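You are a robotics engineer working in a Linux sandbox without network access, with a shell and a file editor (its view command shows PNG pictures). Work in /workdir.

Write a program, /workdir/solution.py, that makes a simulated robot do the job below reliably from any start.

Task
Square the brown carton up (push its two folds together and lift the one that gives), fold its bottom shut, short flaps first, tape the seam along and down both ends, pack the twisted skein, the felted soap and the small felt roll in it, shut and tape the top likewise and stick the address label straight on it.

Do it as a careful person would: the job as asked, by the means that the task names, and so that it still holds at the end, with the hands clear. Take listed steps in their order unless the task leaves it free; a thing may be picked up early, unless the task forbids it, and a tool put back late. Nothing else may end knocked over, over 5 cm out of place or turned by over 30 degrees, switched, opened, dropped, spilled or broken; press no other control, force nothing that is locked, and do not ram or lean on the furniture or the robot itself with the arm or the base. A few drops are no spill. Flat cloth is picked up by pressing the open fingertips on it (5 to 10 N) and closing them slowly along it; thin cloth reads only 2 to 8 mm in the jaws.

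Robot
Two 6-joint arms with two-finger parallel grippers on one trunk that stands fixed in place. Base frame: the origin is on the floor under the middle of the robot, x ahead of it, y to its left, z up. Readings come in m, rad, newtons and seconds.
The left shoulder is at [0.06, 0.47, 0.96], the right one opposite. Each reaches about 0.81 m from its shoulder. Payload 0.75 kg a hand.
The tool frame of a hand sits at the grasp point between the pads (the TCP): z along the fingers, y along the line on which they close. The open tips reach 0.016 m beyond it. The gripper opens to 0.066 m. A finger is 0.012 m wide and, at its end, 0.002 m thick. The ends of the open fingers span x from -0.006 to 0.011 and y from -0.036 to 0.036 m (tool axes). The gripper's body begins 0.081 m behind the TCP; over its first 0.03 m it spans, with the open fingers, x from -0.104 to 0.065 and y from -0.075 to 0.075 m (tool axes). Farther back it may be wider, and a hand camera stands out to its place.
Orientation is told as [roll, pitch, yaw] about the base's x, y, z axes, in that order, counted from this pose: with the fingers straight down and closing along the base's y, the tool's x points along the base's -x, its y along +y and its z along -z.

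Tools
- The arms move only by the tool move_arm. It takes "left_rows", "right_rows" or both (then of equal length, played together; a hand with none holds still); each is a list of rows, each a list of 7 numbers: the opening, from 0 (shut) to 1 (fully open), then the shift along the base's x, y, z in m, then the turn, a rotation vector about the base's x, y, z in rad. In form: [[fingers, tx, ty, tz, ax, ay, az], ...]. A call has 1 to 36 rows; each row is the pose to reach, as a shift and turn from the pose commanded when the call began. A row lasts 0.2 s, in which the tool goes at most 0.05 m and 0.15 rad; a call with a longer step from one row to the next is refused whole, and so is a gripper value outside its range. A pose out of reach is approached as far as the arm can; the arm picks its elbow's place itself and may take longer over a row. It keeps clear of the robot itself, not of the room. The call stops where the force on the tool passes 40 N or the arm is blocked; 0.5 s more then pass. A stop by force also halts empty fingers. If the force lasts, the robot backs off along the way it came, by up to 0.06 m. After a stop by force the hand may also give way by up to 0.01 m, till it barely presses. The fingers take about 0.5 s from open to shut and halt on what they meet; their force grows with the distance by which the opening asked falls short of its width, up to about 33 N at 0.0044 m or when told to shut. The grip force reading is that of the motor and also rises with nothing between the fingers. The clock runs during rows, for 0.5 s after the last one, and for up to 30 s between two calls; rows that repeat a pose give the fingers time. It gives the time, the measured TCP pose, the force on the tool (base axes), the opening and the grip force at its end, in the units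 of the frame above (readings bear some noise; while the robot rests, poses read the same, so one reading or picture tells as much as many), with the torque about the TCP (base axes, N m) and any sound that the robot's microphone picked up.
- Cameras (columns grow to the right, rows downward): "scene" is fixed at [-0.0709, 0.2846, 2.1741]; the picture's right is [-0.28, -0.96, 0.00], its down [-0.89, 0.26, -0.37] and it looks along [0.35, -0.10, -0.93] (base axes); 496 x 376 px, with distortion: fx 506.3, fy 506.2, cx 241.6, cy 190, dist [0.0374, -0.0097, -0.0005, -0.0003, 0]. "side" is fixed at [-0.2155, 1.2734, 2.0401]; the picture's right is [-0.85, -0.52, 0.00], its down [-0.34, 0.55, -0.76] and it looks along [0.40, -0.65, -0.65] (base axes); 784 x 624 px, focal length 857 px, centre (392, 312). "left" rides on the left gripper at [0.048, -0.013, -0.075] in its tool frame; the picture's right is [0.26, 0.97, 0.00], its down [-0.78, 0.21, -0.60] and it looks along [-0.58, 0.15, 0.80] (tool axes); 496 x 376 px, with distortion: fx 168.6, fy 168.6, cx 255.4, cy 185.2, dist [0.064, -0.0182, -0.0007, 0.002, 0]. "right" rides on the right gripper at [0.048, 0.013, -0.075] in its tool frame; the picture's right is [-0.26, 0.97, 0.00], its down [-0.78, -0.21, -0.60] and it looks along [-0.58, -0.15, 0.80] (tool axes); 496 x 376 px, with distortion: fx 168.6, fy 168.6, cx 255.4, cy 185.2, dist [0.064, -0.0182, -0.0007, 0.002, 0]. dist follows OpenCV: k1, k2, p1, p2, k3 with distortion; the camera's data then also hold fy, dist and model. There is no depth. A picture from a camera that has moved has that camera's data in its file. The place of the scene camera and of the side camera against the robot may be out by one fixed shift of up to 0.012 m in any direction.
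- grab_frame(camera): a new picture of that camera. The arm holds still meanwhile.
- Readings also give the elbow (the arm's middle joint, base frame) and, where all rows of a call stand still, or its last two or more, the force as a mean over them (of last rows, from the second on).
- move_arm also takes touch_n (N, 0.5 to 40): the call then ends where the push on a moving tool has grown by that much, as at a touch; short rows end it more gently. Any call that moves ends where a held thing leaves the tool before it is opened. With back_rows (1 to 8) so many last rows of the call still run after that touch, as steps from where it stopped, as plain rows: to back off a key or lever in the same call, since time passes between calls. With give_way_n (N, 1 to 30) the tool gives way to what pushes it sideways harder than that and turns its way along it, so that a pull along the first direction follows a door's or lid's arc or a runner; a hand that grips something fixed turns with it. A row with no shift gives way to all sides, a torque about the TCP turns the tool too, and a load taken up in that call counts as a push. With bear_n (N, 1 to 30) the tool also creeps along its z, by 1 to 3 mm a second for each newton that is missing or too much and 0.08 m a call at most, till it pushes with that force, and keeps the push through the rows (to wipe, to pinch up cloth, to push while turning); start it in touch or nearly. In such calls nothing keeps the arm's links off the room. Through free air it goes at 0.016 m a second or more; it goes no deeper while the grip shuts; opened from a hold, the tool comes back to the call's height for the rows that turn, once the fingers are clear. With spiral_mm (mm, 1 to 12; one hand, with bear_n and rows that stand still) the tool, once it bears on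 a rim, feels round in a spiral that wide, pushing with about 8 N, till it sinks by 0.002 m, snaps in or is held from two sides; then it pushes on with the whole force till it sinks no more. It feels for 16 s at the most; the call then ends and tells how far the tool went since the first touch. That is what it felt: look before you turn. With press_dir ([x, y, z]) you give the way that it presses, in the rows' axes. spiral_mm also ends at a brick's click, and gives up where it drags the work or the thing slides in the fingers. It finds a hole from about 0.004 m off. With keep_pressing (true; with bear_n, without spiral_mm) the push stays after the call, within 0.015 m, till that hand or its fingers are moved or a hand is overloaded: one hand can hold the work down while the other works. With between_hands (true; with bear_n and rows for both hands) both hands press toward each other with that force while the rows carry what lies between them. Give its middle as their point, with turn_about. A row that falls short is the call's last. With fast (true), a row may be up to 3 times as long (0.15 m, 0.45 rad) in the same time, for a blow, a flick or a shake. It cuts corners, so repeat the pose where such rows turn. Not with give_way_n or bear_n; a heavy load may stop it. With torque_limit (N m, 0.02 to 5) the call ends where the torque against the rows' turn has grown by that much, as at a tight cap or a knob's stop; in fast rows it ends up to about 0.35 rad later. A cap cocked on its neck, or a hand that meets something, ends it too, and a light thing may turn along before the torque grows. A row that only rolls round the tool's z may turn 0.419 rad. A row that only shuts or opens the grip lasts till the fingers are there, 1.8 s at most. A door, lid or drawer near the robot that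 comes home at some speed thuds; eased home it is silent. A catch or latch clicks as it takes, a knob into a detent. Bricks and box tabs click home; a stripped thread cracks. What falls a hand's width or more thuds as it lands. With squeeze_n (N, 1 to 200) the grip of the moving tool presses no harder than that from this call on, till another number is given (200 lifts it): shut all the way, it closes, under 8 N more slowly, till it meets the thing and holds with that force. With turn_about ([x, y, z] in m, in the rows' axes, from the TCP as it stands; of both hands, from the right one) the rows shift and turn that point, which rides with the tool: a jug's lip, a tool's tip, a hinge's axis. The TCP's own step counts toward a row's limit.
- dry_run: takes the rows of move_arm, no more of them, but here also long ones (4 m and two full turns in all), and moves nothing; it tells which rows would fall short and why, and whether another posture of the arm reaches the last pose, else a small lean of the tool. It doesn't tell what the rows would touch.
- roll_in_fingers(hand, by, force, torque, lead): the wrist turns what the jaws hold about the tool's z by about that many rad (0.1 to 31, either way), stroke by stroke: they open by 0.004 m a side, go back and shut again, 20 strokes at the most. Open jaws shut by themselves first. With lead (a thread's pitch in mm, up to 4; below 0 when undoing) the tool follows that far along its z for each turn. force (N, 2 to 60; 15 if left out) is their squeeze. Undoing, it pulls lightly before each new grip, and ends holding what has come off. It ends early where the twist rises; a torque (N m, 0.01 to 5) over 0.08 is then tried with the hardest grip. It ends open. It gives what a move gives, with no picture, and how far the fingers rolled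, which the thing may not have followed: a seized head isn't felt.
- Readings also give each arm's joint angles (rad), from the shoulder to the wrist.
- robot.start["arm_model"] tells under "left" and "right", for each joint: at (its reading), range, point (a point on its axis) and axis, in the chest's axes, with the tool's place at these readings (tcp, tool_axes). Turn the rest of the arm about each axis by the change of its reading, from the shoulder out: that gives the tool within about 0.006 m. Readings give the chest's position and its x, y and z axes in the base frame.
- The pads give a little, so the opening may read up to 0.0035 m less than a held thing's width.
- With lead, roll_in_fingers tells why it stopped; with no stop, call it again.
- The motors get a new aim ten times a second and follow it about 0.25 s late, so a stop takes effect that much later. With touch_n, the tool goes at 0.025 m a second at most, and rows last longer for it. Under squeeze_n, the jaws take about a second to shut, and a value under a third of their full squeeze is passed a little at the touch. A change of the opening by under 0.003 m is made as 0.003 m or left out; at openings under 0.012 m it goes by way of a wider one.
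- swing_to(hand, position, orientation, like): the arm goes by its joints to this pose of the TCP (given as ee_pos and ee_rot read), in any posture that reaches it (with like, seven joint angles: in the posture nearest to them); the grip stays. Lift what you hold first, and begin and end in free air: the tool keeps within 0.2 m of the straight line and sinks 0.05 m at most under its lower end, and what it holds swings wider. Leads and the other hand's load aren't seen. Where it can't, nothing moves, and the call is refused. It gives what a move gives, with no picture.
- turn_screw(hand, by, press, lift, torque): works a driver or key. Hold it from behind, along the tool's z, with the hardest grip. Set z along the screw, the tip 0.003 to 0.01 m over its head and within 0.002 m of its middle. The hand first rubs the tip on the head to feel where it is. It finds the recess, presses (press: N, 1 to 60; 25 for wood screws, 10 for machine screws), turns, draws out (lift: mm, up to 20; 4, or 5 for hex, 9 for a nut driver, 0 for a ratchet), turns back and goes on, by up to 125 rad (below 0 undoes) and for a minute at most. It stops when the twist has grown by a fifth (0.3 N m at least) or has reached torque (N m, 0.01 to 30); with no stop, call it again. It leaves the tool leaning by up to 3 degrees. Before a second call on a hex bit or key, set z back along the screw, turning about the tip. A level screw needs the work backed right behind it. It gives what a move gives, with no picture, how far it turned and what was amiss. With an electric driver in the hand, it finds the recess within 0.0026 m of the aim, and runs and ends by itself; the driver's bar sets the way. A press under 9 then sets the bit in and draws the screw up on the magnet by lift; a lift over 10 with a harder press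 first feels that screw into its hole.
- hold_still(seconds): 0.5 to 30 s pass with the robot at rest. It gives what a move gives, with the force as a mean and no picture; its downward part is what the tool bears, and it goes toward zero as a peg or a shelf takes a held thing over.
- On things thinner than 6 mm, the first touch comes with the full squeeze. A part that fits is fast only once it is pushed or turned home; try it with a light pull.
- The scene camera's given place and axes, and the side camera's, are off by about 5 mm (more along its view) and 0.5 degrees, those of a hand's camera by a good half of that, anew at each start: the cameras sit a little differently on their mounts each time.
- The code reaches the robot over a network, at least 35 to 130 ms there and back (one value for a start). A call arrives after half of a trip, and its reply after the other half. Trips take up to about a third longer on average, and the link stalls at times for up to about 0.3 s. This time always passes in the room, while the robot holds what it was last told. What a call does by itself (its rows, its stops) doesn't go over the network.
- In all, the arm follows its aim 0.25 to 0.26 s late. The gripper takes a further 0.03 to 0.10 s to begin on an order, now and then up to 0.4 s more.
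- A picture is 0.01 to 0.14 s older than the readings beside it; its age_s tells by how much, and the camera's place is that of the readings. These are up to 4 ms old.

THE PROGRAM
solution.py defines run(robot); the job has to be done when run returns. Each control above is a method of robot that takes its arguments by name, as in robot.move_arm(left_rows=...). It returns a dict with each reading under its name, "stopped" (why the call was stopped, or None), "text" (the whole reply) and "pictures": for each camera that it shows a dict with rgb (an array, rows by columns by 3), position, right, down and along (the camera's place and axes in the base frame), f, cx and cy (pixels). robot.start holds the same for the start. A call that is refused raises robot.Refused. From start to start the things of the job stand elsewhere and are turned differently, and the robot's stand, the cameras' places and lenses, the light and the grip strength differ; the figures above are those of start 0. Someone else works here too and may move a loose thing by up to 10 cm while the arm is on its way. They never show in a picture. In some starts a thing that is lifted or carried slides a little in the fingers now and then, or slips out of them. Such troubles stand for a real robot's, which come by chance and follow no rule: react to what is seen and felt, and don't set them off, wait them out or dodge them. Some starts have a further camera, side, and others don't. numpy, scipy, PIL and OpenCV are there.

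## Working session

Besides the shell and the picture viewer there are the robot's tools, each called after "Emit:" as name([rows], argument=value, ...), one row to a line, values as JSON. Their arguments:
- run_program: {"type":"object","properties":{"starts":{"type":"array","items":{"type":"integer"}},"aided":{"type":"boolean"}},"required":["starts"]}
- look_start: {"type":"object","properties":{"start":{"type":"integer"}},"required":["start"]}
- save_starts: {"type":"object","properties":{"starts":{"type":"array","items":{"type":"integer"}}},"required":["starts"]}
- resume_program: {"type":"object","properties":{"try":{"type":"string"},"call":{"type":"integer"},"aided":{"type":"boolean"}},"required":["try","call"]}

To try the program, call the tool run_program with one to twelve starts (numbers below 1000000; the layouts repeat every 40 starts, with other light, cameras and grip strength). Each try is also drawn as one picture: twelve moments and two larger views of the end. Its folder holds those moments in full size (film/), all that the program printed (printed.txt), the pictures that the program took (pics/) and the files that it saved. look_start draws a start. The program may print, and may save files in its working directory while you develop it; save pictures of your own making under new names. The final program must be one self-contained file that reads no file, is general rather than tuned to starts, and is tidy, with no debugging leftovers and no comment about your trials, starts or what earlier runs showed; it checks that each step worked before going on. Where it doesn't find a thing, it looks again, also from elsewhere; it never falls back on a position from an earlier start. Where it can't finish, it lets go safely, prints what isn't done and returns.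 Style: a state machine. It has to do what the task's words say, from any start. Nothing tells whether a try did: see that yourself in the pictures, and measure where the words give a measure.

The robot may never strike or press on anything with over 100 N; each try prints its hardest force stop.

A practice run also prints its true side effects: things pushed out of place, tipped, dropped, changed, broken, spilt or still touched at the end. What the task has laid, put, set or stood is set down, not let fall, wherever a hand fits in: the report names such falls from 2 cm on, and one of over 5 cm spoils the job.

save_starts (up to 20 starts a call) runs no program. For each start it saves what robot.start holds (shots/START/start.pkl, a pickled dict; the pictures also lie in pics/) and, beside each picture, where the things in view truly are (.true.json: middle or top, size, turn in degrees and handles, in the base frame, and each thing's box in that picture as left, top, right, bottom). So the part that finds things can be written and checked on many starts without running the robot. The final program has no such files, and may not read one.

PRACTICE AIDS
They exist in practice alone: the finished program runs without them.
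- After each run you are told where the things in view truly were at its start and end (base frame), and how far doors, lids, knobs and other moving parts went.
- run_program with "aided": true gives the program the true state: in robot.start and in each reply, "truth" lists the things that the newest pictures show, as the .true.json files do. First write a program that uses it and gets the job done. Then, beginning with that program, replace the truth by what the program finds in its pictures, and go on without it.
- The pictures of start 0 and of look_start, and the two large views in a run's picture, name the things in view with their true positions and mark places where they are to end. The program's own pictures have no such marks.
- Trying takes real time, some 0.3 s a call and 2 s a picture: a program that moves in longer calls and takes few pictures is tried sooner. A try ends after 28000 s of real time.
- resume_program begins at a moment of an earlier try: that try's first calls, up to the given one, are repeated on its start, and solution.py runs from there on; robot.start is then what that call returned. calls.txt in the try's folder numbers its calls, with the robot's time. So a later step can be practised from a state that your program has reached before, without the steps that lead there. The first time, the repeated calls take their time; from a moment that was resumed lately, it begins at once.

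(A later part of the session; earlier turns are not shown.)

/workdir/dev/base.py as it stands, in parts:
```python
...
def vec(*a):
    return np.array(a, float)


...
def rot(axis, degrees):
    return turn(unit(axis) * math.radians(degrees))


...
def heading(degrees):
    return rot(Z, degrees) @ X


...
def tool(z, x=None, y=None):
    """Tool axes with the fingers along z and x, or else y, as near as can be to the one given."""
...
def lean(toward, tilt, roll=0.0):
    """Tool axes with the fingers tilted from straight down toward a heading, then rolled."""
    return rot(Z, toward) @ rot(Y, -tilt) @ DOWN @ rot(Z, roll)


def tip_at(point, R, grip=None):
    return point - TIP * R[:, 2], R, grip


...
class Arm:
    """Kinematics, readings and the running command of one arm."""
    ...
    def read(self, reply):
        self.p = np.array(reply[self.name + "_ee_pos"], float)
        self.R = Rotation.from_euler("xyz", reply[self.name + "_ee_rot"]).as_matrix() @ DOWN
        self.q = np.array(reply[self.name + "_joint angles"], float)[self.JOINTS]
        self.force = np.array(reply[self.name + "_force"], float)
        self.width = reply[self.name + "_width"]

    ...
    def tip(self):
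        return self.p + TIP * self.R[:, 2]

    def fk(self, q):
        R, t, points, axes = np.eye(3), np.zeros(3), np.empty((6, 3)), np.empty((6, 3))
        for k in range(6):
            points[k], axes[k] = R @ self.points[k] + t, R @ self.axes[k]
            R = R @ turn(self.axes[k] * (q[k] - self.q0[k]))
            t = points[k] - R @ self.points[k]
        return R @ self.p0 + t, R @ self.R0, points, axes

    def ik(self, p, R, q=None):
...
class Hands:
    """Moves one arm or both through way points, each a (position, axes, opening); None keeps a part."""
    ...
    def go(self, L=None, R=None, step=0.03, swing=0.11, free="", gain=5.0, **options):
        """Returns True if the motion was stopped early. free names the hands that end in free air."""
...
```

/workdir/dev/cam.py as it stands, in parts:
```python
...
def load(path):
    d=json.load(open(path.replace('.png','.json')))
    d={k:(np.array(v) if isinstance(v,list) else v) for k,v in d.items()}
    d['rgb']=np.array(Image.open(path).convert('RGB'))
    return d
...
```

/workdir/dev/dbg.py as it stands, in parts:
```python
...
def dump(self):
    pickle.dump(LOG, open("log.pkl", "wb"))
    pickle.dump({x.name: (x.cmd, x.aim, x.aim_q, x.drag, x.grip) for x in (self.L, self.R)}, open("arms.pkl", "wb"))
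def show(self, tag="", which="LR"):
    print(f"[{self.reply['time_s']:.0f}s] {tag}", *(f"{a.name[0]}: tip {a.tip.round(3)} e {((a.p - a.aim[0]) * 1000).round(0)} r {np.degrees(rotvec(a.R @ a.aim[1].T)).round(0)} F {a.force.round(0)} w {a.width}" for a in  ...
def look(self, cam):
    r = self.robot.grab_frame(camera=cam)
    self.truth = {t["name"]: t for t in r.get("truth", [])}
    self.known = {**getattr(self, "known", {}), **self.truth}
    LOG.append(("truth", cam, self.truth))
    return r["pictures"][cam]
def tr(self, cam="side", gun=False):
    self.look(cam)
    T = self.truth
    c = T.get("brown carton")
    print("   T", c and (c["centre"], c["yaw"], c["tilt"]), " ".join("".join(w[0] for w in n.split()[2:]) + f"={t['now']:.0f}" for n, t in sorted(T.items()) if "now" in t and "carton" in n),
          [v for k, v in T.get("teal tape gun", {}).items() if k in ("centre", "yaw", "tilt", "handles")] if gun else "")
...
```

```bash
cd /workdir; cat dev/e3.py; echo ------; cat dev/e6.py; echo -----; cat dev/cam.py; echo ----; cat dev/mont.py; cat shots/1/pics/000_side.true.json | head -c 3500
```

```text
def square(b, c, yaw):
    e = heading(yaw); n = np.cross(Z, e)
    lf = c - 0.105 * e; hinge = c + 0.105 * e; rf = hinge + 0.14 * e
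    RL = lean(yaw, 25); RR = tool(-Z - 0.42 * e + 0.35 * n, y=-n)
    pl = lf - 0.014 * e - 0.01 * n; pr = rf + 0.014 * e - 0.02 * n
    b.go(L=tip_at(pl + 0.10 * Z, RL, 0.6), R=tip_at(pr + 0.10 * Z, RR, 0), free="LR")
    b.go(L=tip_at(pl + 0.02 * Z, RL), R=tip_at(pr + 0.02 * Z, RR), step=0.02); b.show()
    b.settle("LR"); b.show()
    b.go(L=tip_at(pl - 0.003 * Z, RL), R=tip_at(pr - 0.006 * Z, RR), step=0.002); b.show("touch")
    zl, zr = b.L.tip[2] - 0.74, b.R.tip[2] - 0.74
    zl -= 0.002; zr -= 0.002
    pl = pl + 0.02 * e + zl * Z
    b.go(L=tip_at(pl, RL), R=tip_at(pr - 0.035 * e + zr * Z, RR), step=0.005); b.show(); b.tr()
    b.look("left"); b.look("right")
    def arc(th):
        th = math.radians(th)
        return hinge - 0.02 * n + (0.119 * math.cos(th) + 0.008 * math.sin(th)) * e + 0.12 * math.sin(th) * Z + zr * Z
    last = 0
    for end in (5, 15, 45, 90, 115):
        b.go(R=[tip_at(arc(t), rot(n, 25 * t / 90) @ RR) for t in np.linspace(last, end, 6)[1:]], step=0.01); b.show(end, 'R'); b.tr()
        last = end
    b.go(R=tip_at(arc(115) + 0.13 * e, b.R.aim[1]), step=0.01); b.show(); b.tr()

def run(robot):
    b = Hands(robot)
    square(b, vec(0.465, 0.11, 0.74), -90.0)
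    robot.hold_still(seconds=10); b.tr()
    b.dump()
------
def run(robot):
    b = Hands(robot)
    def tau(a):
        p, R, pts, axs = a.fk(a.q)
        T = np.array(b.reply[a.name + "_wrist_torque"])
        J = np.vstack([np.cross(axs, p - pts).T, axs.T])
        dq = np.linalg.solve(J, np.r_[a.cmd[0] - a.p, rotvec(a.cmd[1] @ a.R.T)])
        return (J.T @ np.r_[a.force, T])[[0, 1, 2, 4]].round(1), (dq * 1000)[[0, 1, 2, 4]].round(0)
    pr = vec(0.40, -0.17, 0.74); RR = lean(45, 20)
    b.go(R=tip_at(pr + 0.1 * Z, RR, 0), free="R")
    b.go(R=tip_at(pr + 0.02 * Z, RR, 0), free="R")
    for d in (0.01, 0.004, 0.002, 0, -0.002, -0.004, -0.006, -0.008, -0.004, 0, 0.004, 0.008, 0.03):
        b.go(R=tip_at(pr + d * Z, RR), step=0.002); print(d, b.R.tip.round(4), b.R.force, *tau(b.R))
    for n in (3, 5):
        b.go(R=tip_at(pr + 0.02 * Z, RR), step=0.004)
        b.go(R=tip_at(pr - 0.01 * Z, RR), touch_n=n, step=0.003); print("touch", n, b.R.tip.round(4), b.R.force, *tau(b.R), b.reply["stopped"][:20])
        b.go(R=tip_at(pr + 0.03 * Z, RR), step=0.004); b.show("", "R")
    b.go(R=tip_at(pr + 0.005 * Z, RR), step=0.004)
    b.go(R=[(None,)] * 5, bear_n=3); b.show("bear", "R"); print(b.reply["text"][-300:])
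    b.dump()
-----
import json, numpy as np, cv2
from PIL import Image
def load(path):
    d=json.load(open(path.replace('.png','.json')))
    d={k:(np.array(v) if isinstance(v,list) else v) for k,v in d.items()}
    d['rgb']=np.array(Image.open(path).convert('RGB'))
    return d
def K(p): return np.array([[p['f'],0,p['cx']],[0,p.get('fy',p['f']),p['cy']],[0,0,1.]])
def proj(p,P):
    P=np.asarray(P,float); sh=P.shape[:-1]
    c=(P.reshape(-1,3)-p['position'])@np.array([p['right'],p['down'],p['along']]).T
    x,y=c[:,0]/c[:,2],c[:,1]/c[:,2]
    k1,k2,p1,p2,k3=p.get('dist',np.zeros(5)); r2=x*x+y*y; s=1+k1*r2+k2*r2*r2+k3*r2**3
    u=x*s+2*p1*x*y+p2*(r2+2*x*x); v=y*s+p1*(r2+2*y*y)+2*p2*x*y
    out=np.stack([u*p['f']+p['cx'],v*p.get('fy',p['f'])+p['cy']],-1)
    out[(c[:,2]<=0)|(r2>4)]=-1e4
    return out.reshape(*sh,2)
def ray(p,uv):
    uv=np.asarray(uv,float).reshape(-1,1,2)
    n=cv2.undistortPoints(uv,K(p),np.asarray(p.get('dist',np.zeros(5)),float)).reshape(-1,2)
    return n[:,:1]*p['right']+n[:,1:]*p['down']+p['along']
def onz(p,uv,z):
    d=ray(p,uv); return p['position']+d*((z-p['position'][2])/d[:,2:])
def ortho(p,x0,x1,y0,y1,z,res=0.001,grid=0.05):
    xs=np.arange(x1,x0,-res); ys=np.arange(y1,y0,-res)
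    P=np.stack([*np.meshgrid(xs,ys,indexing='ij'),np.full((len(xs),len(ys)),z)],-1)
    uv=proj(p,P).astype(np.float32)
    im=cv2.remap(p['rgb'],uv[...,0],uv[...,1],cv2.INTER_CUBIC)
    if grid:
        for x in np.arange(np.ceil(x0/grid)*grid,x1,grid):
            r=int(round((x1-x)/res)); cv2.line(im,(0,r),(12,r),(255,0,0),1); cv2.putText(im,f'{x:.2f}',(14,r+4),0,0.35,(255,0,0))
            for y in np.arange(np.ceil(y0/grid)*grid,y1,grid):
                cv2.circle(im,(int(round((y1-y)/res)),r),1,(255,0,0),-1)
        for y in np.arange(np.ceil(y0/grid)*grid,y1,grid):
            c=int(round((y1-y)/res)); cv2.line(im,(c,0),(c,12),(255,0,0),1); cv2.putText(im,f'{y:.2f}',(c-14,22),0,0.35,(255,0,0))
    return im
def save(path,im): Image.fromarray(im).save(path)
----
import sys
from PIL import Image, ImageDraw
def mont(out, files, cols=2, scale=1.0, rot=False, crop=None):
    ims=[]
    for f in files:
        im=Image.open(f).convert('RGB')
        if crop: im=im.crop(crop)
        if rot: im=im.rotate(180)
        im=im.resize((int(im.width*scale),int(im.height*scale)),Image.LANCZOS)
        ImageDraw.Draw(im).text((3,3),f.split('/')[-1],fill=(255,0,0))
        ims.append(im)
    w=max(i.width for i in ims); h=max(i.height for i in ims)
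    W=Image.new('RGB',(w*cols,h*((len(ims)+cols-1)//cols)))
    for i,im in enumerate(ims): W.paste(im,((i%cols)*w,(i//cols)*h))
    W.save(out)
if __name__=='__main__':
    import argparse
    a=argparse.ArgumentParser(); a.add_argument('files',nargs='+'); a.add_argument('-o',default='/workdir/tmp/a.png'); a.add_argument('-c',type=int,default=2); a.add_argument('-s',type=float,default=1.0); a.add_argument('-r',action='store_true'); a.add_argument('-k',default=None)
    n=a.parse_args(); mont(n.o,n.files,n.c,n.s,n.r,tuple(map(int,n.k.split(','))) if n.k else None)
{"time_s": 0.0, "things": [{"name": "brown carton", "centre": [0.465, 0.11, 0.742], "size": [0.21, 0.101, 0.004], "yaw": -90.0, "tilt": 0, "foot_top_z": [0.74, 0.743], "box": [366, 358, 430, 387]}, {"name": "twisted skein", "centre": [0.337, 0.382, 0.758], "size": [0.15, 0.038, 0.037], "yaw": -107.0, "tilt": 0, "foot_top_z": [0.74, 0.777], "box": [347, 414, 404, 446]}, {"name": "brown carton inside", "top": [0.42, 0.11, 0.813], "size": [0.198, 0.128], "yaw": -90.0}, {"name": "felted soap", "centre": [0.532, 0.296, 0.756], "size": [0.082, 0.054, 0.032], "yaw": -39.0, "tilt": 0, "foot_top_z": [0.74, 0.772], "box": [330, 366, 352, 392]}, {"name": "small felt roll", "centre": [0.535, 0.441, 0.759], "size": [0.13, 0.037, 0.038], "yaw": 103.0, "tilt": 0, "foot_top_z": [0.74, 0.778], "box": [280, 386, 319, 428]}, {"name": "address label", "centre": [0.495, -0.41, 0.815], "size": [0.076, 0.114, 0.0], "yaw": -90.0, "tilt": 0, "foot_top_z": [0.814, 0.816], "box": [493, 242, 528, 265]}, {"name": "brown carton back bottom flap", "centre": [0.379, -0.03, 0.751], "handles": [[0.351, -0.064, 0.751]], "moves": "turns", "axis": [0.0, -1.0, 0.0], "pivot": [0.414, -0.03, 0.751], "now": 0.0, "shut_open": [90.0, 0.0], "box": [429,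 328, 494, 367]}, {"name": "brown carton back wall", "centre": [0.465, -0.03, 0.751], "moves": "turns", "axis": [-1.0, 0.0, 0.0], "pivot": [0.465, -0.135, 0.749], "now": 178.0, "shut_open": [90.0, 0.0], "box": [401, 326, 438, 358]}, {"name": "brown carton front bottom flap", "centre": [0.379, 0.11, 0.742], "handles": [[0.351, 0.144, 0.742]], "moves": "turns", "axis": [0.0, 1.0, 0.0], "pivot": [0.414, 0.11, 0.742], "now": 0.0, "shut_open": [90.0, 0.0], "box": [396, 358, 448, 398]}, {"name": "brown carton left bottom flap", "centre": [0.383, 0.145, 0.748], "handles": [[0.355, 0.123, 0.749]], "moves": "turns", "axis": [0.0, -1.0, 0.03], "pivot": [0.418, 0.145, 0.748], "now": 0.0, "shut_open": [90.0, 0.0], "box": [395, 357, 448, 396]}, {"name": "brown carton left wall", "centre": [0.465, 0.145, 0.748], "moves": "turns", "axis": [-1.0, 0.0, 0.0], "pivot": [0.465, 0.075, 0.749], "now": 2.0, "shut_open": [90.0, 0.0], "box": [367, 344, 427, 385]}, {"name": "brown carton back top flap", "centre": [0.551, -0.03, 0.751], "handles": [[0.579, -0.03, 0.751]], "moves": "turns", "axis": [0.0, 1.0, 0.0], "pivot": [0.516, -0.03, 0.751], "now": 0.0, "shut_open": [90.0, 0.0], "box": [381, 307, 420, 339]}, {"name": "brown carton front top flap", "centre": [0.551, 0.11, 0.742], "handles": [[0.579, 0.11, 0.742]], "moves": "turns", "axis": [0.0, -1.0, 0.0], "pivot": [0.516, 0.11, 0.742], "now": 0.0, "shut_open": [90.0, 0.0], "box": [347, 333, 393, 370]}, {"name": "brown carton left top flap", "centre": [0.547, 0.145, 0.748], "handles": [[0.575, 0.145, 0.748]], "moves": "turns", "axis": [0.0, 1.0, -0.03], "pivot": [0.512, 0.145, 0.748], "now": 0.0, "shut_open": [90.0, 0.0], "box": [348, 334, 394, 369]}, {"name": "teal tape gun", "centre": [0.489, -0.243, 0.769], "size": [0.307, 0.125, 0.058], "yaw":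 6.0, "tilt": 0, "foot_top_z": [0.74, 0.798], "handles": [[0.397, -0.27, 0.769]], "box": [438, 258, 525, 309]}, {"name": "leaflet", "centre": [0.684, 0.32, 0.887], "size": [0.42, 0.121, 0.295], "yaw": -90.0, "tilt": 0, "foot_top_z": [0.74, 1.035], "box": [215, 237, 362, 415]}]}
```

View /workdir/start0/pics/000_side.png

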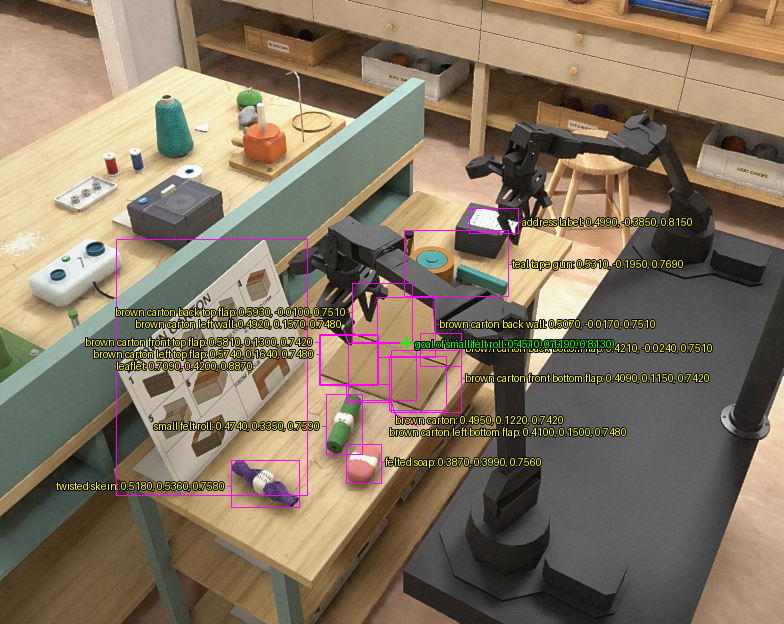

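```bash
cd /workdir; ls runs/014_start1 runs/014_start1/pics; cat runs/014_start1/printed.txt; cat runs/015_start1/printed.txt; ls tmp
```

```text
runs/014_start1:
arms.pkl
calls.txt
film
film.png
log.pkl
pics
printed.txt
solution.py

runs/014_start1/pics:
000_left.json
000_left.png
000_right.json
000_right.png
000_scene.json
000_scene.png
000_side.json
000_side.png
010_side.json
010_side.png
011_left.json
011_left.png
012_right.json
012_right.png
014_side.json
014_side.png
017_side.json
017_side.png
019_side.json
019_side.png
022_side.json
022_side.png
024_side.json
024_side.png
027_side.json
027_side.png
030_side.json
030_side.png
[5s]  l: tip [0.454 0.231 0.76 ] e [-1.  2. -0.] r [ 0. -0.  0.] F [ 2. -0.  2.] w 0.0399 r: tip [ 0.445 -0.15   0.761] e [-0. -1.  1.] r [-0. -0.  0.] F [ 2. -0.  2.] w 0.0
[8s]  l: tip [0.454 0.228 0.759] e [-1. -1. -1.] r [-0. -0. -0.] F [ 4. -3. -5.] w 0.0399 r: tip [ 0.445 -0.15   0.76 ] e [-0. -1.  0.] r [-0. -0.  0.] F [2. 1. 3.] w 0.0
[11s] touch l: tip [0.458 0.228 0.747] e [ 3. -1. 10.] r [-0. -0.  0.] F [-11.   6.  18.] w 0.0415 r: tip [ 0.444 -0.148  0.741] e [-0.  1.  7.] r [1. 0. 0.] F [-19. -15.  27.] w 0.0
  STOP stopped in row 3 (right hand): the force on the tool passed its limit at 47 N (the readings are from after the stop); the commanded pose is now the measured one
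[12s]  l: tip [0.459 0.228 0.747] e [0. 0. 0.] r [0. 0. 0.] F [ 2. -1.  0.] w 0.0399 r: tip [ 0.45  -0.148  0.742] e [0. 0. 0.] r [0. 0. 0.] F [-10. -12.  18.] w 0.0005
   T ([0.465, 0.11, 0.742], -90.0, 0) bbf=0 btf=0 bw=178 fbf=0 ftf=0 lbf=0 ltf=0 lw=2 
[15s] 5 r: tip [ 0.444 -0.115  0.754] e [-1. -1.  4.] r [-0. -1.  1.] F [ 5.  4. -6.] w 0.0
   T ([0.466, 0.118, 0.742], -90.0, 0) bbf=0 bw=178 fbf=0 lbf=0 ltf=0 lw=2 rbf=-0 rtf=-0 rw=2 
[16s] 15 r: tip [ 0.443 -0.11   0.775] e [-2.  2.  4.] r [-0. -1.  2.] F [ 6.  5. -5.] w 0.0
   T ([0.466, 0.118, 0.742], -90.0, 0) bbf=0 bw=178 fbf=0 lbf=0 ltf=0 lw=2 rbf=-0 rtf=-0 rw=2 
[19s] 45 r: tip [ 0.443 -0.084  0.828] e [-2.  1.  4.] r [-0. -1.  1.] F [ 1.  1. -3.] w 0.0
   T ([0.466, 0.118, 0.742], -90.0, 0) bbf=0 bw=178 fbf=0 ftf=-0 lbf=0 ltf=0 lw=2 rbf=-0 rtf=-0 rw=2 
[22s] 90 r: tip [ 0.445 -0.001  0.867] e [-0.  2.  8.] r [-0. -2.  1.] F [-4. -5.  3.] w 0.0
   T ([0.466, 0.118, 0.742], -90.0, 0) bbf=0 btf=0 bw=178 fbf=0 ftf=-0 lbf=0 ltf=0 lw=2 rbf=-0 rw=2 
[25s] 115 r: tip [0.444 0.049 0.856] e [-1.  1.  8.] r [-0. -2.  1.] F [-4. -6.  3.] w 0.0
   T ([0.466, 0.118, 0.742], -90.0, 0) bbf=0 btf=0 bw=178 fbf=0 ftf=-0 lbf=0 ltf=0 lw=2 rbf=-0 rw=2 
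[28s]  l: tip [0.459 0.228 0.747] e [0. 0. 0.] r [-0. -0.  0.] F [ 2. -0.  2.] w 0.0399 r: tip [ 0.443 -0.079  0.854] e [-2.  3.  6.] r [-0. -1.  1.] F [ 6.  5. -5.] w 0.0
   T ([0.466, 0.118, 0.742], -90.0, 0) bbf=0 bw=178 fbf=-0 ftf=-0 lbf=0 ltf=0 lw=2 rbf=-0 rtf=-0 rw=2 
   T ([0.466, 0.118, 0.742], -90.0, 0) bbf=0 bw=178 fbf=-0 ftf=-0 lbf=0 ltf=0 lw=2 rbf=-0 rtf=-0 rw=2 
0.01 [ 0.3992 -0.1696  0.7492] [1.4 1.2 3.8] [ 0.  -1.9 -1.5 -0.4] [-3. -7.  0. -2.]
0.004 [ 0.398  -0.171   0.7427] [-2.4 -1.   2.5] [ 0.4 -0.4  0.7  0.5] [ -2.  -6.  -3. -12.]
0.002 [ 0.398  -0.1715  0.7411] [-3.4 -2.5  4.6] [ 0.2 -1.   0.9  0.7] [ -1.  -5.  -6. -12.]
0 [ 0.3981 -0.1715  0.741 ] [-6.2 -4.4  8.8] [ 0.4 -2.1  1.5  1.2] [ -0.   0.  -8. -17.]
-0.002 [ 0.3986 -0.1712  0.7408] [-11.1 -10.3  22.2] [-0.1 -6.2  1.8  1.9] [ -0.   5. -12. -15.]
-0.004 [ 0.3986 -0.1712  0.7408] [-13.7 -11.3  23.9] [ 0.3 -6.5  2.5  2.3] [ -0.  11. -15. -20.]
-0.006 [ 0.3987 -0.1709  0.7406] [-17.8 -14.7  29.7] [ 0.4 -7.9  3.4  3. ] [ -0.  15. -15. -25.]
  STOP stopped in row 1 (right hand): the force on the tool passed its limit at 44 N (the readings are from after the stop); the commanded pose is now the measured one
-0.008 [ 0.3978 -0.1692  0.741 ] [ 0.  -1.1 -0.2] [-0.4  0.3  0.5  0.2] [0. 0. 0. 0.]
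-0.004 [ 0.4048 -0.1677  0.7431] [-3.  -3.   3.4] [-0.1 -0.5  1.2  0.8] [ 3.  8. -7. -2.]
0 [ 0.4057 -0.1673  0.7454] [ 3.8  3.4 -5.2] [-0.   1.2 -1.1 -0.8] [  3. -18.  -1.  11.]
0.004 [ 0.405  -0.1679  0.7494] [ 4.   2.7 -5.4] [-0.3  1.3 -0.9 -0.7] [  4. -18.   4.   3.]
0.008 [ 0.4048 -0.1683  0.753 ] [ 4.4  4.1 -5.8] [ 0.1  1.2 -1.3 -0.9] [  5. -18.   3.   8.]
0.03 [ 0.4016 -0.1716  0.7716] [-1.4 -0.3 -5.4] [0.3 2.4 1.8 0.4] [  5. -23.   1.  -9.]
touch 3 [ 0.4037 -0.1693  0.7422] [-1.7 -1.7 -0.9] [-0.1  0.7  1.1  0.3] [  5.  17. -10. -14.] stopped in row 10 (r
[24s]  r: tip [ 0.402 -0.171  0.78 ] e [ 2. -1. 10.] r [ 0. -0.  0.] F [ 2.  2. -5.] w 0.0
Traceback (most recent call last):
  File "solution.py", line 284, in run
    b.go(R=tip_at(pr - 0.01 * Z, RR), touch_n=n, step=0.003); print("touch", n, b.R.tip.round(4), b.R.force, *tau(b.R), b.reply["stopped"][:20])
                                                                                                                        ~~~~~~~~~~~~~~~~~~^^^^^
TypeError: 'NoneType' object is not subscriptable
a.png
b.png
m0.png
m1.png
```

```bash
cd /workdir/dev; cat > e3.py <<'EOF'
def square(b, c, yaw):
    e = heading(yaw); n = np.cross(Z, e)
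    lf = c - 0.105 * e; hinge = c + 0.105 * e; rf = hinge + 0.14 * e
    RL = lean(yaw, 25); RR = tool(-Z - 0.42 * e + 0.35 * n, y=-n)
    pl = lf - 0.010 * e - 0.01 * n; pr = rf + 0.014 * e - 0.01 * n
    b.go(L=tip_at(pl + 0.10 * Z, RL, 0.6), R=tip_at(pr + 0.10 * Z, RR, 0), free="LR")
    b.go(L=tip_at(pl + 0.02 * Z, RL), R=tip_at(pr + 0.02 * Z, RR), step=0.02, free="LR"); b.show()
    b.go(L=tip_at(pl + 0.001 * Z, RL), R=tip_at(pr - 0.002 * Z, RR), step=0.003); b.show("touch")
    zl, zr = b.L.tip[2] - 0.74, b.R.tip[2] - 0.74
    zr += 0.002
    b.go(R=tip_at(pr + zr * Z, RR), step=0.005); b.show()
    for d in (0.02, 0.03, 0.04, 0.05):
        b.go(R=tip_at(pr - d * e + zr * Z, RR), step=0.005); b.show(d); b.tr()
    b.look("left"); b.look("right")
    hinge = hinge - 0.01 * e
    def arc(th):
        th = math.radians(th)
        return hinge - 0.01 * n + (0.114 * math.cos(th) + 0.008 * math.sin(th)) * e + 0.12 * math.sin(th) * Z + zr * Z
    last = 0
    for end in (5, 15, 45, 90, 115):
        b.go(R=[tip_at(arc(t), rot(n, 25 * t / 90) @ RR) for t in np.linspace(last, end, 6)[1:]], step=0.01); b.show(end, 'R'); b.tr()
        last = end
    b.go(R=tip_at(arc(115) + 0.13 * e, b.R.aim[1]), step=0.01); b.show(); b.tr()

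def run(robot):
    b = Hands(robot)
    square(b, vec(0.465, 0.11, 0.74), -90.0)
    robot.hold_still(seconds=10); b.tr()
    b.dump()
EOF
cat base.py dbg.py e3.py > ../solution.py
```

```text
(no output)
```

Emit:
run_program(starts=[1], aided=true)

```text
start 1: the program ran to its end; ended at 40 s after 28 calls; force stops 0; side effects: none; picture: runs/016_start1/film.png
truly, at the start (base frame, m): brown carton middle [0.465, 0.11, 0.742], turned -90.0 degrees; twisted skein middle [0.337, 0.382, 0.758], turned -107.0 degrees; brown carton inside top [0.42, 0.11, 0.813], turned -90.0 degrees; felted soap middle [0.532, 0.296, 0.756], turned -39.0 degrees; small felt roll middle [0.535, 0.441, 0.759], turned 103.0 degrees; address label middle [0.495, -0.41, 0.815], turned -90.0 degrees; brown carton back bottom flap middle [0.379, -0.03, 0.751], turned to 0.0 degrees (shut 90.0, open 0.0); brown carton back wall middle [0.465, -0.03, 0.751], turned to 178.0 degrees (shut 90.0, open 0.0); brown carton front bottom flap middle [0.379, 0.11, 0.742], turned to 0.0 degrees (shut 90.0, open 0.0); brown carton left bottom flap middle [0.383, 0.145, 0.748], turned to 0.0 degrees (shut 90.0, open 0.0); brown carton left wall middle [0.465, 0.145, 0.748], turned to 2.0 degrees (shut 90.0, open 0.0); brown carton back top flap middle [0.551, -0.03, 0.751], turned to 0.0 degrees (shut 90.0, open 0.0); brown carton front top flap middle [0.551, 0.11, 0.742], turned to 0.0 degrees (shut 90.0, open 0.0); brown carton left top flap middle [0.547, 0.145, 0.748], turned to 0.0 degrees (shut 90.0, open 0.0); teal tape gun middle [0.489, -0.243, 0.769], turned 6.0 degrees; leaflet middle [0.684, 0.32, 0.887], turned -90.0 degrees
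truly, at the end (base frame, m): brown carton middle [0.484, 0.114, 0.742], turned -82.0 degrees; twisted skein middle [0.337, 0.382, 0.758], turned -107.0 degrees; brown carton inside top [0.44, 0.108, 0.813], turned -82.0 degrees; felted soap middle [0.532, 0.296, 0.756], turned -39.0 degrees; small felt roll middle [0.535, 0.441, 0.759], turned 103.0 degrees; address label middle [0.495, -0.41, 0.815], turned -90.0 degrees; brown carton left wall middle [0.479, 0.149, 0.748], turned to 2.0 degrees (shut 90.0, open 0.0); brown carton left bottom flap middle [0.397, 0.137, 0.749], turned to -0.9 degrees (shut 90.0, open 0.0); brown carton left top flap middle [0.56, 0.161, 0.748], turned to 0.2 degrees (shut 90.0, open 0.0); brown carton back bottom flap middle [0.419, -0.037, 0.75], turned to 0.4 degrees (shut 90.0, open 0.0); brown carton right wall middle [0.509, -0.059, 0.744], turned to 2.0 degrees (shut 90.0, open 0.0); brown carton front bottom flap middle [0.398, 0.102, 0.742], turned to 0.6 degrees (shut 90.0, open 0.0); brown carton back wall middle [0.504, -0.024, 0.751], turned to 178.0 degrees (shut 90.0, open 0.0); brown carton front top flap middle [0.569, 0.127, 0.742], turned to 0.0 degrees (shut 90.0, open 0.0); teal tape gun middle [0.489, -0.243, 0.769], turned 6.0 degrees; brown carton right top flap middle [0.591, -0.047, 0.744], turned to -0.0 degrees (shut 90.0, open 0.0)
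truly, parts that move: brown carton back bottom flap turns from 90 (shut) to 0 (open) degrees: 0 at the start, 0 to 0.4 on the way, 0.4 at the end; brown carton back wall turns from 90 (shut) to 0 (open) degrees: 178 at the start, 178 to 178 on the way, 178 at the end; brown carton front bottom flap turns from 90 (shut) to 0 (open) degrees: 0 at the start, 0 to 0.7 on the way, 0.6 at the end; brown carton left bottom flap turns from 90 (shut) to 0 (open) degrees: 0 at the start, -1 to 0 on the way, -0.9 at the end; brown carton left wall turns from 90 (shut) to 0 (open) degrees: 2 at the start, 2 to 2 on the way, 2 at the end; brown carton back top flap turns from 90 (shut) to 0 (open) degrees: 0 at the start, 0 to 0.4 on the way, 0.4 at the end; brown carton front top flap turns from 90 (shut) to 0 (open) degrees: 0 at the start, -0.2 to 0 on the way, 0 at the end; brown carton left top flap turns from 90 (shut) to 0 (open) degrees: 0 at the start, 0 to 0.2 on the way, 0.2 at the end
 0.226 0.747] e [2. 1. 6.] r [-0.  0.  0.] F [-16.   9.  19.] w 0.0377 r: tip [ 0.455 -0.131  0.742] e [-0. -2. -1.] r [-0.  0. -0.] F [-5. -5.  3.] w 0.0
   T ([0.465, 0.111, 0.742], -90.0, 0) bbf=0 btf=0 bw=178 fbf=0 ftf=0 lbf=0 ltf=0 lw=2 
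[11s] 0.03 l: tip [0.458 0.226 0.747] e [3. 1. 6.] r [-0. -0.  0.] F [-11.   8.  16.] w 0.0386 r: tip [ 0.458 -0.126  0.741] e [ 3. -7. -2.] r [-0.  0. -1.] F [-6. -8.  3.] w 0.0
   T ([0.466, 0.116, 0.742], -91.0, 0) bbf=0 btf=0 bw=178 fbf=0 ftf=0 lbf=0 ltf=0 lw=2 
[12s] 0.04 l: tip [0.458 0.226 0.747] e [3. 1. 6.] r [-0. -0.  0.] F [-12.   7.  17.] w 0.0386 r: tip [ 0.465 -0.126  0.741] e [ 10. -16.  -2.] r [-0.  1. -2.] F [ -7. -13.   7.] w 0.0
   T ([0.467, 0.117, 0.742], -90.0, 0) bbf=0 btf=0 bw=178 fbf=-0 ftf=0 lbf=0 ltf=0 lw=2 
[13s] 0.05 l: tip [0.458 0.226 0.747] e [3. 1. 6.] r [-0. -0.  0.] F [-11.   6.  15.] w 0.0386 r: tip [ 0.471 -0.125  0.741] e [ 16. -26.  -2.] r [-1.  1. -3.] F [-10. -18.   9.] w 0.0
   T ([0.469, 0.117, 0.742], -89.0, 0) bbf=0 btf=0 bw=178 fbf=-0 ftf=0 lbf=0 ltf=0 lw=2 
[15s] 5 r: tip [ 0.468 -0.125  0.742] e [ 13. -25. -12.] r [-1.  1. -3.] F [ 7. -4. -6.] w 0.0
   T ([0.468, 0.117, 0.743], -90.0, 0) bbf=0 bw=178 fbf=-0 lbf=0 ltf=0 lw=2 rbf=-0 rtf=-0 rw=2 
[16s] 15 r: tip [ 0.471 -0.124  0.763] e [ 16. -26. -11.] r [-1.  1. -3.] F [ 5. -6. -5.] w 0.0
   T ([0.469, 0.117, 0.749], -89.0, 3) bbf=0 bw=178 fbf=-0 lbf=0 ltf=0 lw=2 rbf=-0 rtf=-0 rw=2 
[19s] 45 r: tip [ 0.489 -0.112  0.825] e [ 33. -40.  -3.] r [-1. -0. -5.] F [  1. -15.   1.] w 0.0
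   T ([0.474, 0.119, 0.768], -86.0, 14) bbf=0 bw=178 fbf=-0 lbf=0 ltf=0 lw=2 rbf=-0 rtf=-0 rw=2 
  STOP stopped in row 6 (right hand): the arm was blocked (hand on something outside); the commanded pose is now the measured one
[21s] 90 r: tip [ 0.514 -0.101  0.855] e [0. 0. 0.] r [0. 0. 0.] F [ 4.  1. -1.] w 0.0
   T ([0.484, 0.114, 0.742], -82.0, 0) bw=178 fbf=1 ftf=0 lbf=-1 ltf=0 lw=2 rbf=0 rtf=-0 rw=2 
[26s] 115 r: tip [0.455 0.057 0.861] e [-0.  1.  9.] r [ 1. -1.  0.] F [-4. -5.  3.] w 0.0
   T ([0.484, 0.114, 0.742], -82.0, 0) bbf=0 btf=0 bw=178 fbf=1 ftf=0 lbf=-1 ltf=0 lw=2 rbf=0 rw=2 
[29s]  l: tip [0.458 0.226 0.748] e [3. 2. 6.] r [-0.  0.  0.] F [-2.  1.  5.] w 0.0393 r: tip [ 0.455 -0.072  0.86 ] e [-0.  2.  7.] r [ 1. -0. -0.] F [ 5.  5. -4.] w 0.0
   T ([0.484, 0.114, 0.742], -82.0, 0) bbf=0 bw=178 fbf=1 ftf=0 lbf=-1 ltf=0 lw=2 rbf=0 rw=2 
   T ([0.484, 0.114, 0.742], -82.0, 0) bbf=0 bw=178 fbf=1 ftf=0 lbf=-1 ltf=0 lw=2 rbf=0 rw=2
```

```bash
cd /workdir/dev; cat fitkp.py | head -40; cat > fitkp2.py <<'EOF'
import pickle, sys
exec(open('base.py').read())
np.set_printoptions(precision=3, suppress=True, linewidth=200)
st = pickle.load(open('../shots/1/start.pkl','rb'))
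for run in sys.argv[1:]:
  L = pickle.load(open(f'../runs/{run}/log.pkl','rb'))
  for name in ('right',):
    a = Arm(name, st)
    for item in L:
        if item[0]=='truth': continue
        c, r = item
        a.read(r); cmd = c[name][0]
        p,R,pts,axs = a.fk(a.q)
        J = np.vstack([np.cross(axs, p - pts).T, axs.T])
        tau = J.T @ np.r_[a.force, r[name+'_wrist_torque']]
        qc,_ = a.ik(cmd[0], cmd[1], a.q); qm,_ = a.ik(a.p,a.R,a.q)
        lever = np.cross(axs, p - 0.1*R[:,2] - pts) @ Z
        print(tau, (qc-qm-a.SAG*lever)*1000)
EOF
python3 fitkp2.py 016_start1
```

```text
from base import *
A=[];B=[];m=0
for s in (1,4):
  st=pickle.load(open(f'../shots/{s}/start.pkl','rb'))
  for n in ('left','right'):
    a=Arm(n,st); R00=a.R.copy()
    prev=a.q.copy()
    log=[x for x in pickle.load(open(f'../runs/011_start{s}/log.pkl','rb')) if x[0] not in ('truth','pic')]
    for i,(c,r) in enumerate(log):
        a.read(r); p,R,pts,axs=a.fk(a.q)
        J=np.vstack([np.cross(axs,p-pts).T,axs.T]); Ji=np.linalg.inv(J)
        cR=c[n][1]@R00.T@DOWN
        dq=Ji@np.r_[c[n][0]-a.p,rotvec(cR@a.R.T)]
        d=a.q-prev; prev=a.q.copy()
        if i%5==0: mv=np.tanh(d/0.03)
        if i%5!=1: continue
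        off=np.zeros((6,12)); off[:,3*m:3*m+3]=Ji[:,:3]
        g=np.cross(axs,p-0.1*R[:,2]-0.01*R[:,0]-pts)@Z
        g2=np.cross(axs,pts[2]-pts)@Z; g3=np.cross(axs,pts[4]-pts)@Z
        A.append(np.c_[off,np.diag(mv),np.diag(g)[:,1:5],np.diag(g2)[:,1:2],np.diag(g3)[:,1:3]]); B.append(dq)
    m+=1
A=np.vstack(A);B=np.concatenate(B)
for cols in (slice(None),slice(0,22)):
    k=np.linalg.lstsq(A[:,cols],B,rcond=None)[0]*1000
    print('  off',k[:12].round(1),'fric',k[12:18].round(1),'grav',k[18:].round(1),'res',(A[:,cols]@k-B*1000).reshape(-1,6).std(0).round(1))
[-0.245 -1.222 -1.32  -0.031 -0.391 -0.035] [ -2.334  10.151   6.652  12.412  -0.6   -10.466]
[-0.385 -1.198 -0.988 -0.047 -0.243 -0.063] [-2.274 11.225  4.586  5.233 -2.856 -3.249]
[ 0.063 -3.495  1.716 -0.107  1.147 -0.019] [ -0.896  18.57   -8.43    5.688  -9.569 -10.552]
[ 0.215  1.26  -0.572  0.126 -0.316  0.082] [ -3.444 -14.378   2.635   7.819   5.79   -9.836]
[-0.328 -0.185  1.935 -0.029  0.704  0.072] [  6.347   9.136  -7.975 -13.03   -2.301  13.382]
[-1.359  0.166  2.851 -0.152  0.963  0.075] [ 17.003   8.059  -8.09  -11.597  -2.846  13.236]
[-2.9   -0.825  3.487 -0.35   1.208  0.054] [ 39.857  10.327 -11.377 -12.262  -5.516  17.324]
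[-4.204 -1.01   4.945 -0.53   1.943  0.055] [ 59.725  13.551 -16.575  -1.496  -8.654   4.849]
[-3.844  2.554  0.621 -0.432 -0.43  -0.017] [ 52.928 -27.427   0.373  -4.66   -6.346  11.142]
[-3.97   2.484  1.261 -0.515 -0.573 -0.048] [ 55.301 -28.138   3.222  19.455  -2.59  -10.431]
[-6.724  0.357  2.374 -0.817 -0.922 -0.044] [ 95.626  -9.66  -17.021   4.472   6.982   9.254]
[-1.024  0.381 -0.67   0.038 -0.67   0.036] [ 0.    19.021  5.313 -0.114  1.438  0.   ]
[-0.223 -1.295  0.603 -0.132  0.08  -0.061] [  0.501  27.74  -13.932 -19.405   4.138  22.048]
[-0.216  1.835 -0.754  0.2   -0.708  0.024] [-6.02   4.093  4.818 -3.563  3.399 -7.133]
```

```bash
cd /workdir/dev; cat > e3.py <<'EOF'
def square(b, c, yaw):
    e = heading(yaw); n = np.cross(Z, e)
    lf = c - 0.105 * e; hinge = c + 0.105 * e; rf = hinge + 0.14 * e
    RL = lean(yaw, 25); RR = lean(yaw + 180, 20)
    pl = lf - 0.010 * e; pr = rf + 0.014 * e
    b.go(L=tip_at(pl + 0.10 * Z, RL, 0.6), R=tip_at(pr + 0.10 * Z, RR, 0.6), free="LR")
    b.go(L=tip_at(pl + 0.02 * Z, RL), R=tip_at(pr + 0.02 * Z, RR), step=0.02, free="LR"); b.show()
    b.go(L=tip_at(pl + 0.004 * Z, RL), R=tip_at(pr - 0.001 * Z, RR), step=0.003); b.show("touch")
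    zl, zr = b.L.tip[2] - 0.74, b.R.tip[2] - 0.74
    zr += 0.002
    b.go(L=tip_at(pl + zl * Z, RL), R=tip_at(pr + zr * Z, RR), step=0.005); b.show()
    b.go(L=tip_at(pl + 0.015 * e + zl * Z, RL), R=tip_at(pr - 0.02 * e + zr * Z, RR), step=0.005); b.show(); b.tr()
    for f in (8, 14, 20, 28):
        b.go(L=[(None,)] * 8, R=[(None,)] * 8, bear_n=f, between_hands=True, keep_pressing=True); b.show(f); b.tr()
        b.look("right")
    b.dump()

def run(robot):
    b = Hands(robot)
    square(b, vec(0.465, 0.11, 0.74), -90.0)
EOF
cat base.py dbg.py e3.py > ../solution.py
```

```text
(no output)
```

Emit:
run_program(starts=[1], aided=true)

```text
start 1: the program ran to its end; ended at 19 s after 18 calls; force stops 1, the hardest at 40 N; side effects: order is still touched; order right is still touched; order back is still touched; order left is still touched; order gun is still touched; picture: runs/017_start1/film.png
truly, at the start (base frame, m): brown carton middle [0.465, 0.11, 0.742], turned -90.0 degrees; twisted skein middle [0.337, 0.382, 0.758], turned -107.0 degrees; brown carton inside top [0.42, 0.11, 0.813], turned -90.0 degrees; felted soap middle [0.532, 0.296, 0.756], turned -39.0 degrees; small felt roll middle [0.535, 0.441, 0.759], turned 103.0 degrees; address label middle [0.495, -0.41, 0.815], turned -90.0 degrees; brown carton back bottom flap middle [0.379, -0.03, 0.751], turned to 0.0 degrees (shut 90.0, open 0.0); brown carton back wall middle [0.465, -0.03, 0.751], turned to 178.0 degrees (shut 90.0, open 0.0); brown carton front bottom flap middle [0.379, 0.11, 0.742], turned to 0.0 degrees (shut 90.0, open 0.0); brown carton left bottom flap middle [0.383, 0.145, 0.748], turned to 0.0 degrees (shut 90.0, open 0.0); brown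 carton left wall middle [0.465, 0.145, 0.748], turned to 2.0 degrees (shut 90.0, open 0.0); brown carton back top flap middle [0.551, -0.03, 0.751], turned to 0.0 degrees (shut 90.0, open 0.0); brown carton front top flap middle [0.551, 0.11, 0.742], turned to 0.0 degrees (shut 90.0, open 0.0); brown carton left top flap middle [0.547, 0.145, 0.748], turned to 0.0 degrees (shut 90.0, open 0.0); teal tape gun middle [0.489, -0.243, 0.769], turned 6.0 degrees; leaflet middle [0.684, 0.32, 0.887], turned -90.0 degrees
truly, at the end (base frame, m): brown carton middle [0.486, 0.11, 0.742], turned -90.0 degrees; twisted skein middle [0.337, 0.382, 0.758], turned -107.0 degrees; brown carton inside top [0.442, 0.11, 0.814], turned -90.0 degrees; felted soap middle [0.532, 0.296, 0.756], turned -39.0 degrees; small felt roll middle [0.535, 0.441, 0.759], turned 103.0 degrees; address label middle [0.495, -0.41, 0.815], turned -90.0 degrees; brown carton left wall middle [0.486, 0.145, 0.749], turned to 2.0 degrees (shut 90.0, open 0.0); brown carton right wall middle [0.485, -0.065, 0.744], turned to 2.0 degrees (shut 90.0, open 0.0); teal tape gun middle [0.492, -0.255, 0.769], turned 1.0 degrees; brown carton left bottom flap middle [0.404, 0.146, 0.749], turned to 0.0 degrees (shut 90.0, open 0.0); brown carton back wall middle [0.485, -0.03, 0.75], turned to 178.0 degrees (shut 90.0, open 0.0); brown carton left top flap middle [0.569, 0.145, 0.749], turned to 0.0 degrees (shut 90.0, open 0.0); brown carton right bottom flap middle [0.402, -0.064, 0.744], turned to -0.0 degrees (shut 90.0, open 0.0); brown carton back top flap middle [0.571, -0.031, 0.75], turned to 0.0 degrees (shut 90.0, open 0.0); brown carton front bottom flap middle [0.4, 0.111, 0.742], turned to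 -0.0 degrees (shut 90.0, open 0.0); brown carton front top flap middle [0.572, 0.109, 0.742], turned to 0.0 degrees (shut 90.0, open 0.0)
truly, parts that move: brown carton back bottom flap turns from 90 (shut) to 0 (open) degrees: 0 at the start, 0 to 0 on the way, 0 at the end; brown carton back wall turns from 90 (shut) to 0 (open) degrees: 178 at the start, 178 to 178 on the way, 178 at the end; brown carton front bottom flap turns from 90 (shut) to 0 (open) degrees: 0 at the start, 0 to 0 on the way, -0 at the end; brown carton left bottom flap turns from 90 (shut) to 0 (open) degrees: 0 at the start, 0 to 0 on the way, 0 at the end; brown carton left wall turns from 90 (shut) to 0 (open) degrees: 2 at the start, 2 to 2 on the way, 2 at the end; brown carton back top flap turns from 90 (shut) to 0 (open) degrees: 0 at the start, 0 to 0 on the way, 0 at the end; brown carton front top flap turns from 90 (shut) to 0 (open) degrees: 0 at the start, 0 to 0 on the way, 0 at the end; brown carton left top flap turns from 90 (shut) to 0 (open) degrees: 0 at the start, 0 to 0 on the way, 0 at the end
[5s]  l: tip [0.464 0.225 0.759] e [-1.  0. -1.] r [-0.  0. -0.] F [ 2. -1.  2.] w 0.0399 r: tip [ 0.464 -0.147  0.762] e [-1.  1.  2.] r [ 0. -0.  0.] F [ 0. -0.  5.] w 0.0399
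[7s] touch l: tip [0.465 0.226 0.747] e [-0.  1.  3.] r [0. 0. 0.] F [-13.   7.  14.] w 0.0384 r: tip [ 0.465 -0.141  0.744] e [0. 8. 5.] r [ 1. -1.  1.] F [-3. -0.  9.] w 0.0394
[8s]  l: tip [0.464 0.226 0.748] e [-1.  1.  1.] r [ 0.  0. -0.] F [-2.  0. -1.] w 0.0399 r: tip [ 0.465 -0.145  0.746] e [-0.  4.  0.] r [ 0. -1.  1.] F [ 6.  6. -2.] w 0.0399
[10s]  l: tip [0.47  0.219 0.747] e [5. 9. 0.] r [ 0. -0.  1.] F [-9.  7.  5.] w 0.0405 r: tip [ 0.469 -0.138  0.744] e [ 4. -9. -2.] r [-0. -0. -0.] F [-9. -8.  6.] w 0.0396
   T ([0.466, 0.11, 0.742], -92.0, 0) bbf=0 btf=0 bw=178 fbf=0 ftf=0 lbf=0 ltf=0 lw=2 
[12s] 8 l: tip [0.473 0.219 0.747] e [7. 9. 0.] r [ 1. -0.  1.] F [-10.  11.   8.] w 0.0406 r: tip [ 0.473 -0.137  0.742] e [ 8. -8. -3.] r [-1.  0. -0.] F [-10. -13.   7.] w 0.0401
   T ([0.469, 0.11, 0.742], -92.0, 0) bbf=0 btf=0 bw=178 fbf=0 ftf=0 lbf=0 ltf=0 lw=2 
[14s] 14 l: tip [0.476 0.219 0.747] e [11.  9.  0.] r [ 1. -0.  2.] F [-11.  17.  12.] w 0.0408 r: tip [ 0.48  -0.138  0.742] e [15. -8. -3.] r [-1. -0. -1.] F [-13. -19.   9.] w 0.0403
   T ([0.474, 0.11, 0.742], -92.0, 0) btf=0 bw=178 fbf=-0 ftf=0 lbf=0 ltf=0 lw=2 rbf=-0 rw=2 
[17s] 20 l: tip [0.481 0.218 0.747] e [15.  8.  0.] r [1. 0. 2.] F [-16.  24.  17.] w 0.041 r: tip [ 0.488 -0.138  0.742] e [23. -9. -3.] r [-2. -0. -1.] F [-11. -24.  12.] w 0.0403
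   T ([0.479, 0.11, 0.742], -91.0, 0) btf=0 bw=178 fbf=-0 ftf=0 lbf=0 ltf=0 lw=2 rbf=-0 rw=2 
  STOP stopped in row 6 (left hand): the force on the tool passed its limit at 40 N (the readings are from after the stop); the commanded pose is now the measured one
[19s] 28 l: tip [0.486 0.218 0.747] e [0. 0. 0.] r [0. 0. 0.] F [1. 1. 3.] w 0.041 r: tip [ 0.498 -0.139  0.743] e [0. 0. 0.] r [0. 0. 0.] F [-2. -2.  5.] w 0.0403
   T ([0.486, 0.11, 0.742], -90.0, 0) btf=0 bw=178 fbf=-0 ftf=0 lbf=0 ltf=0 lw=2 rbf=-0 rw=2
```

```bash
cd /workdir; ls runs/016_start1/pics/*.png runs/017_start1/pics/*.png | tr '\n' ' '; python3 dev/mont.py -r -s 1.6 -c 2 runs/016_start1/pics/0*_left.png runs/016_start1/pics/0*_right.png
```

```text
runs/016_start1/pics/000_left.png runs/016_start1/pics/000_right.png runs/016_start1/pics/000_scene.png runs/016_start1/pics/000_side.png runs/016_start1/pics/007_side.png runs/016_start1/pics/010_side.png runs/016_start1/pics/012_side.png runs/016_start1/pics/014_side.png runs/016_start1/pics/015_left.png runs/016_start1/pics/016_right.png runs/016_start1/pics/018_side.png runs/016_start1/pics/021_side.png runs/016_start1/pics/023_side.png runs/016_start1/pics/025_side.png runs/016_start1/pics/028_side.png runs/016_start1/pics/030_side.png runs/016_start1/pics/033_side.png runs/017_start1/pics/000_left.png runs/017_start1/pics/000_right.png runs/017_start1/pics/000_scene.png runs/017_start1/pics/000_side.png runs/017_start1/pics/007_side.png runs/017_start1/pics/010_side.png runs/017_start1/pics/011_right.png runs/017_start1/pics/013_side.png runs/017_start1/pics/014_right.png runs/017_start1/pics/016_side.png runs/017_start1/pics/017_right.png runs/017_start1/pics/020_side.png runs/017_start1/pics/021_right.png 
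```

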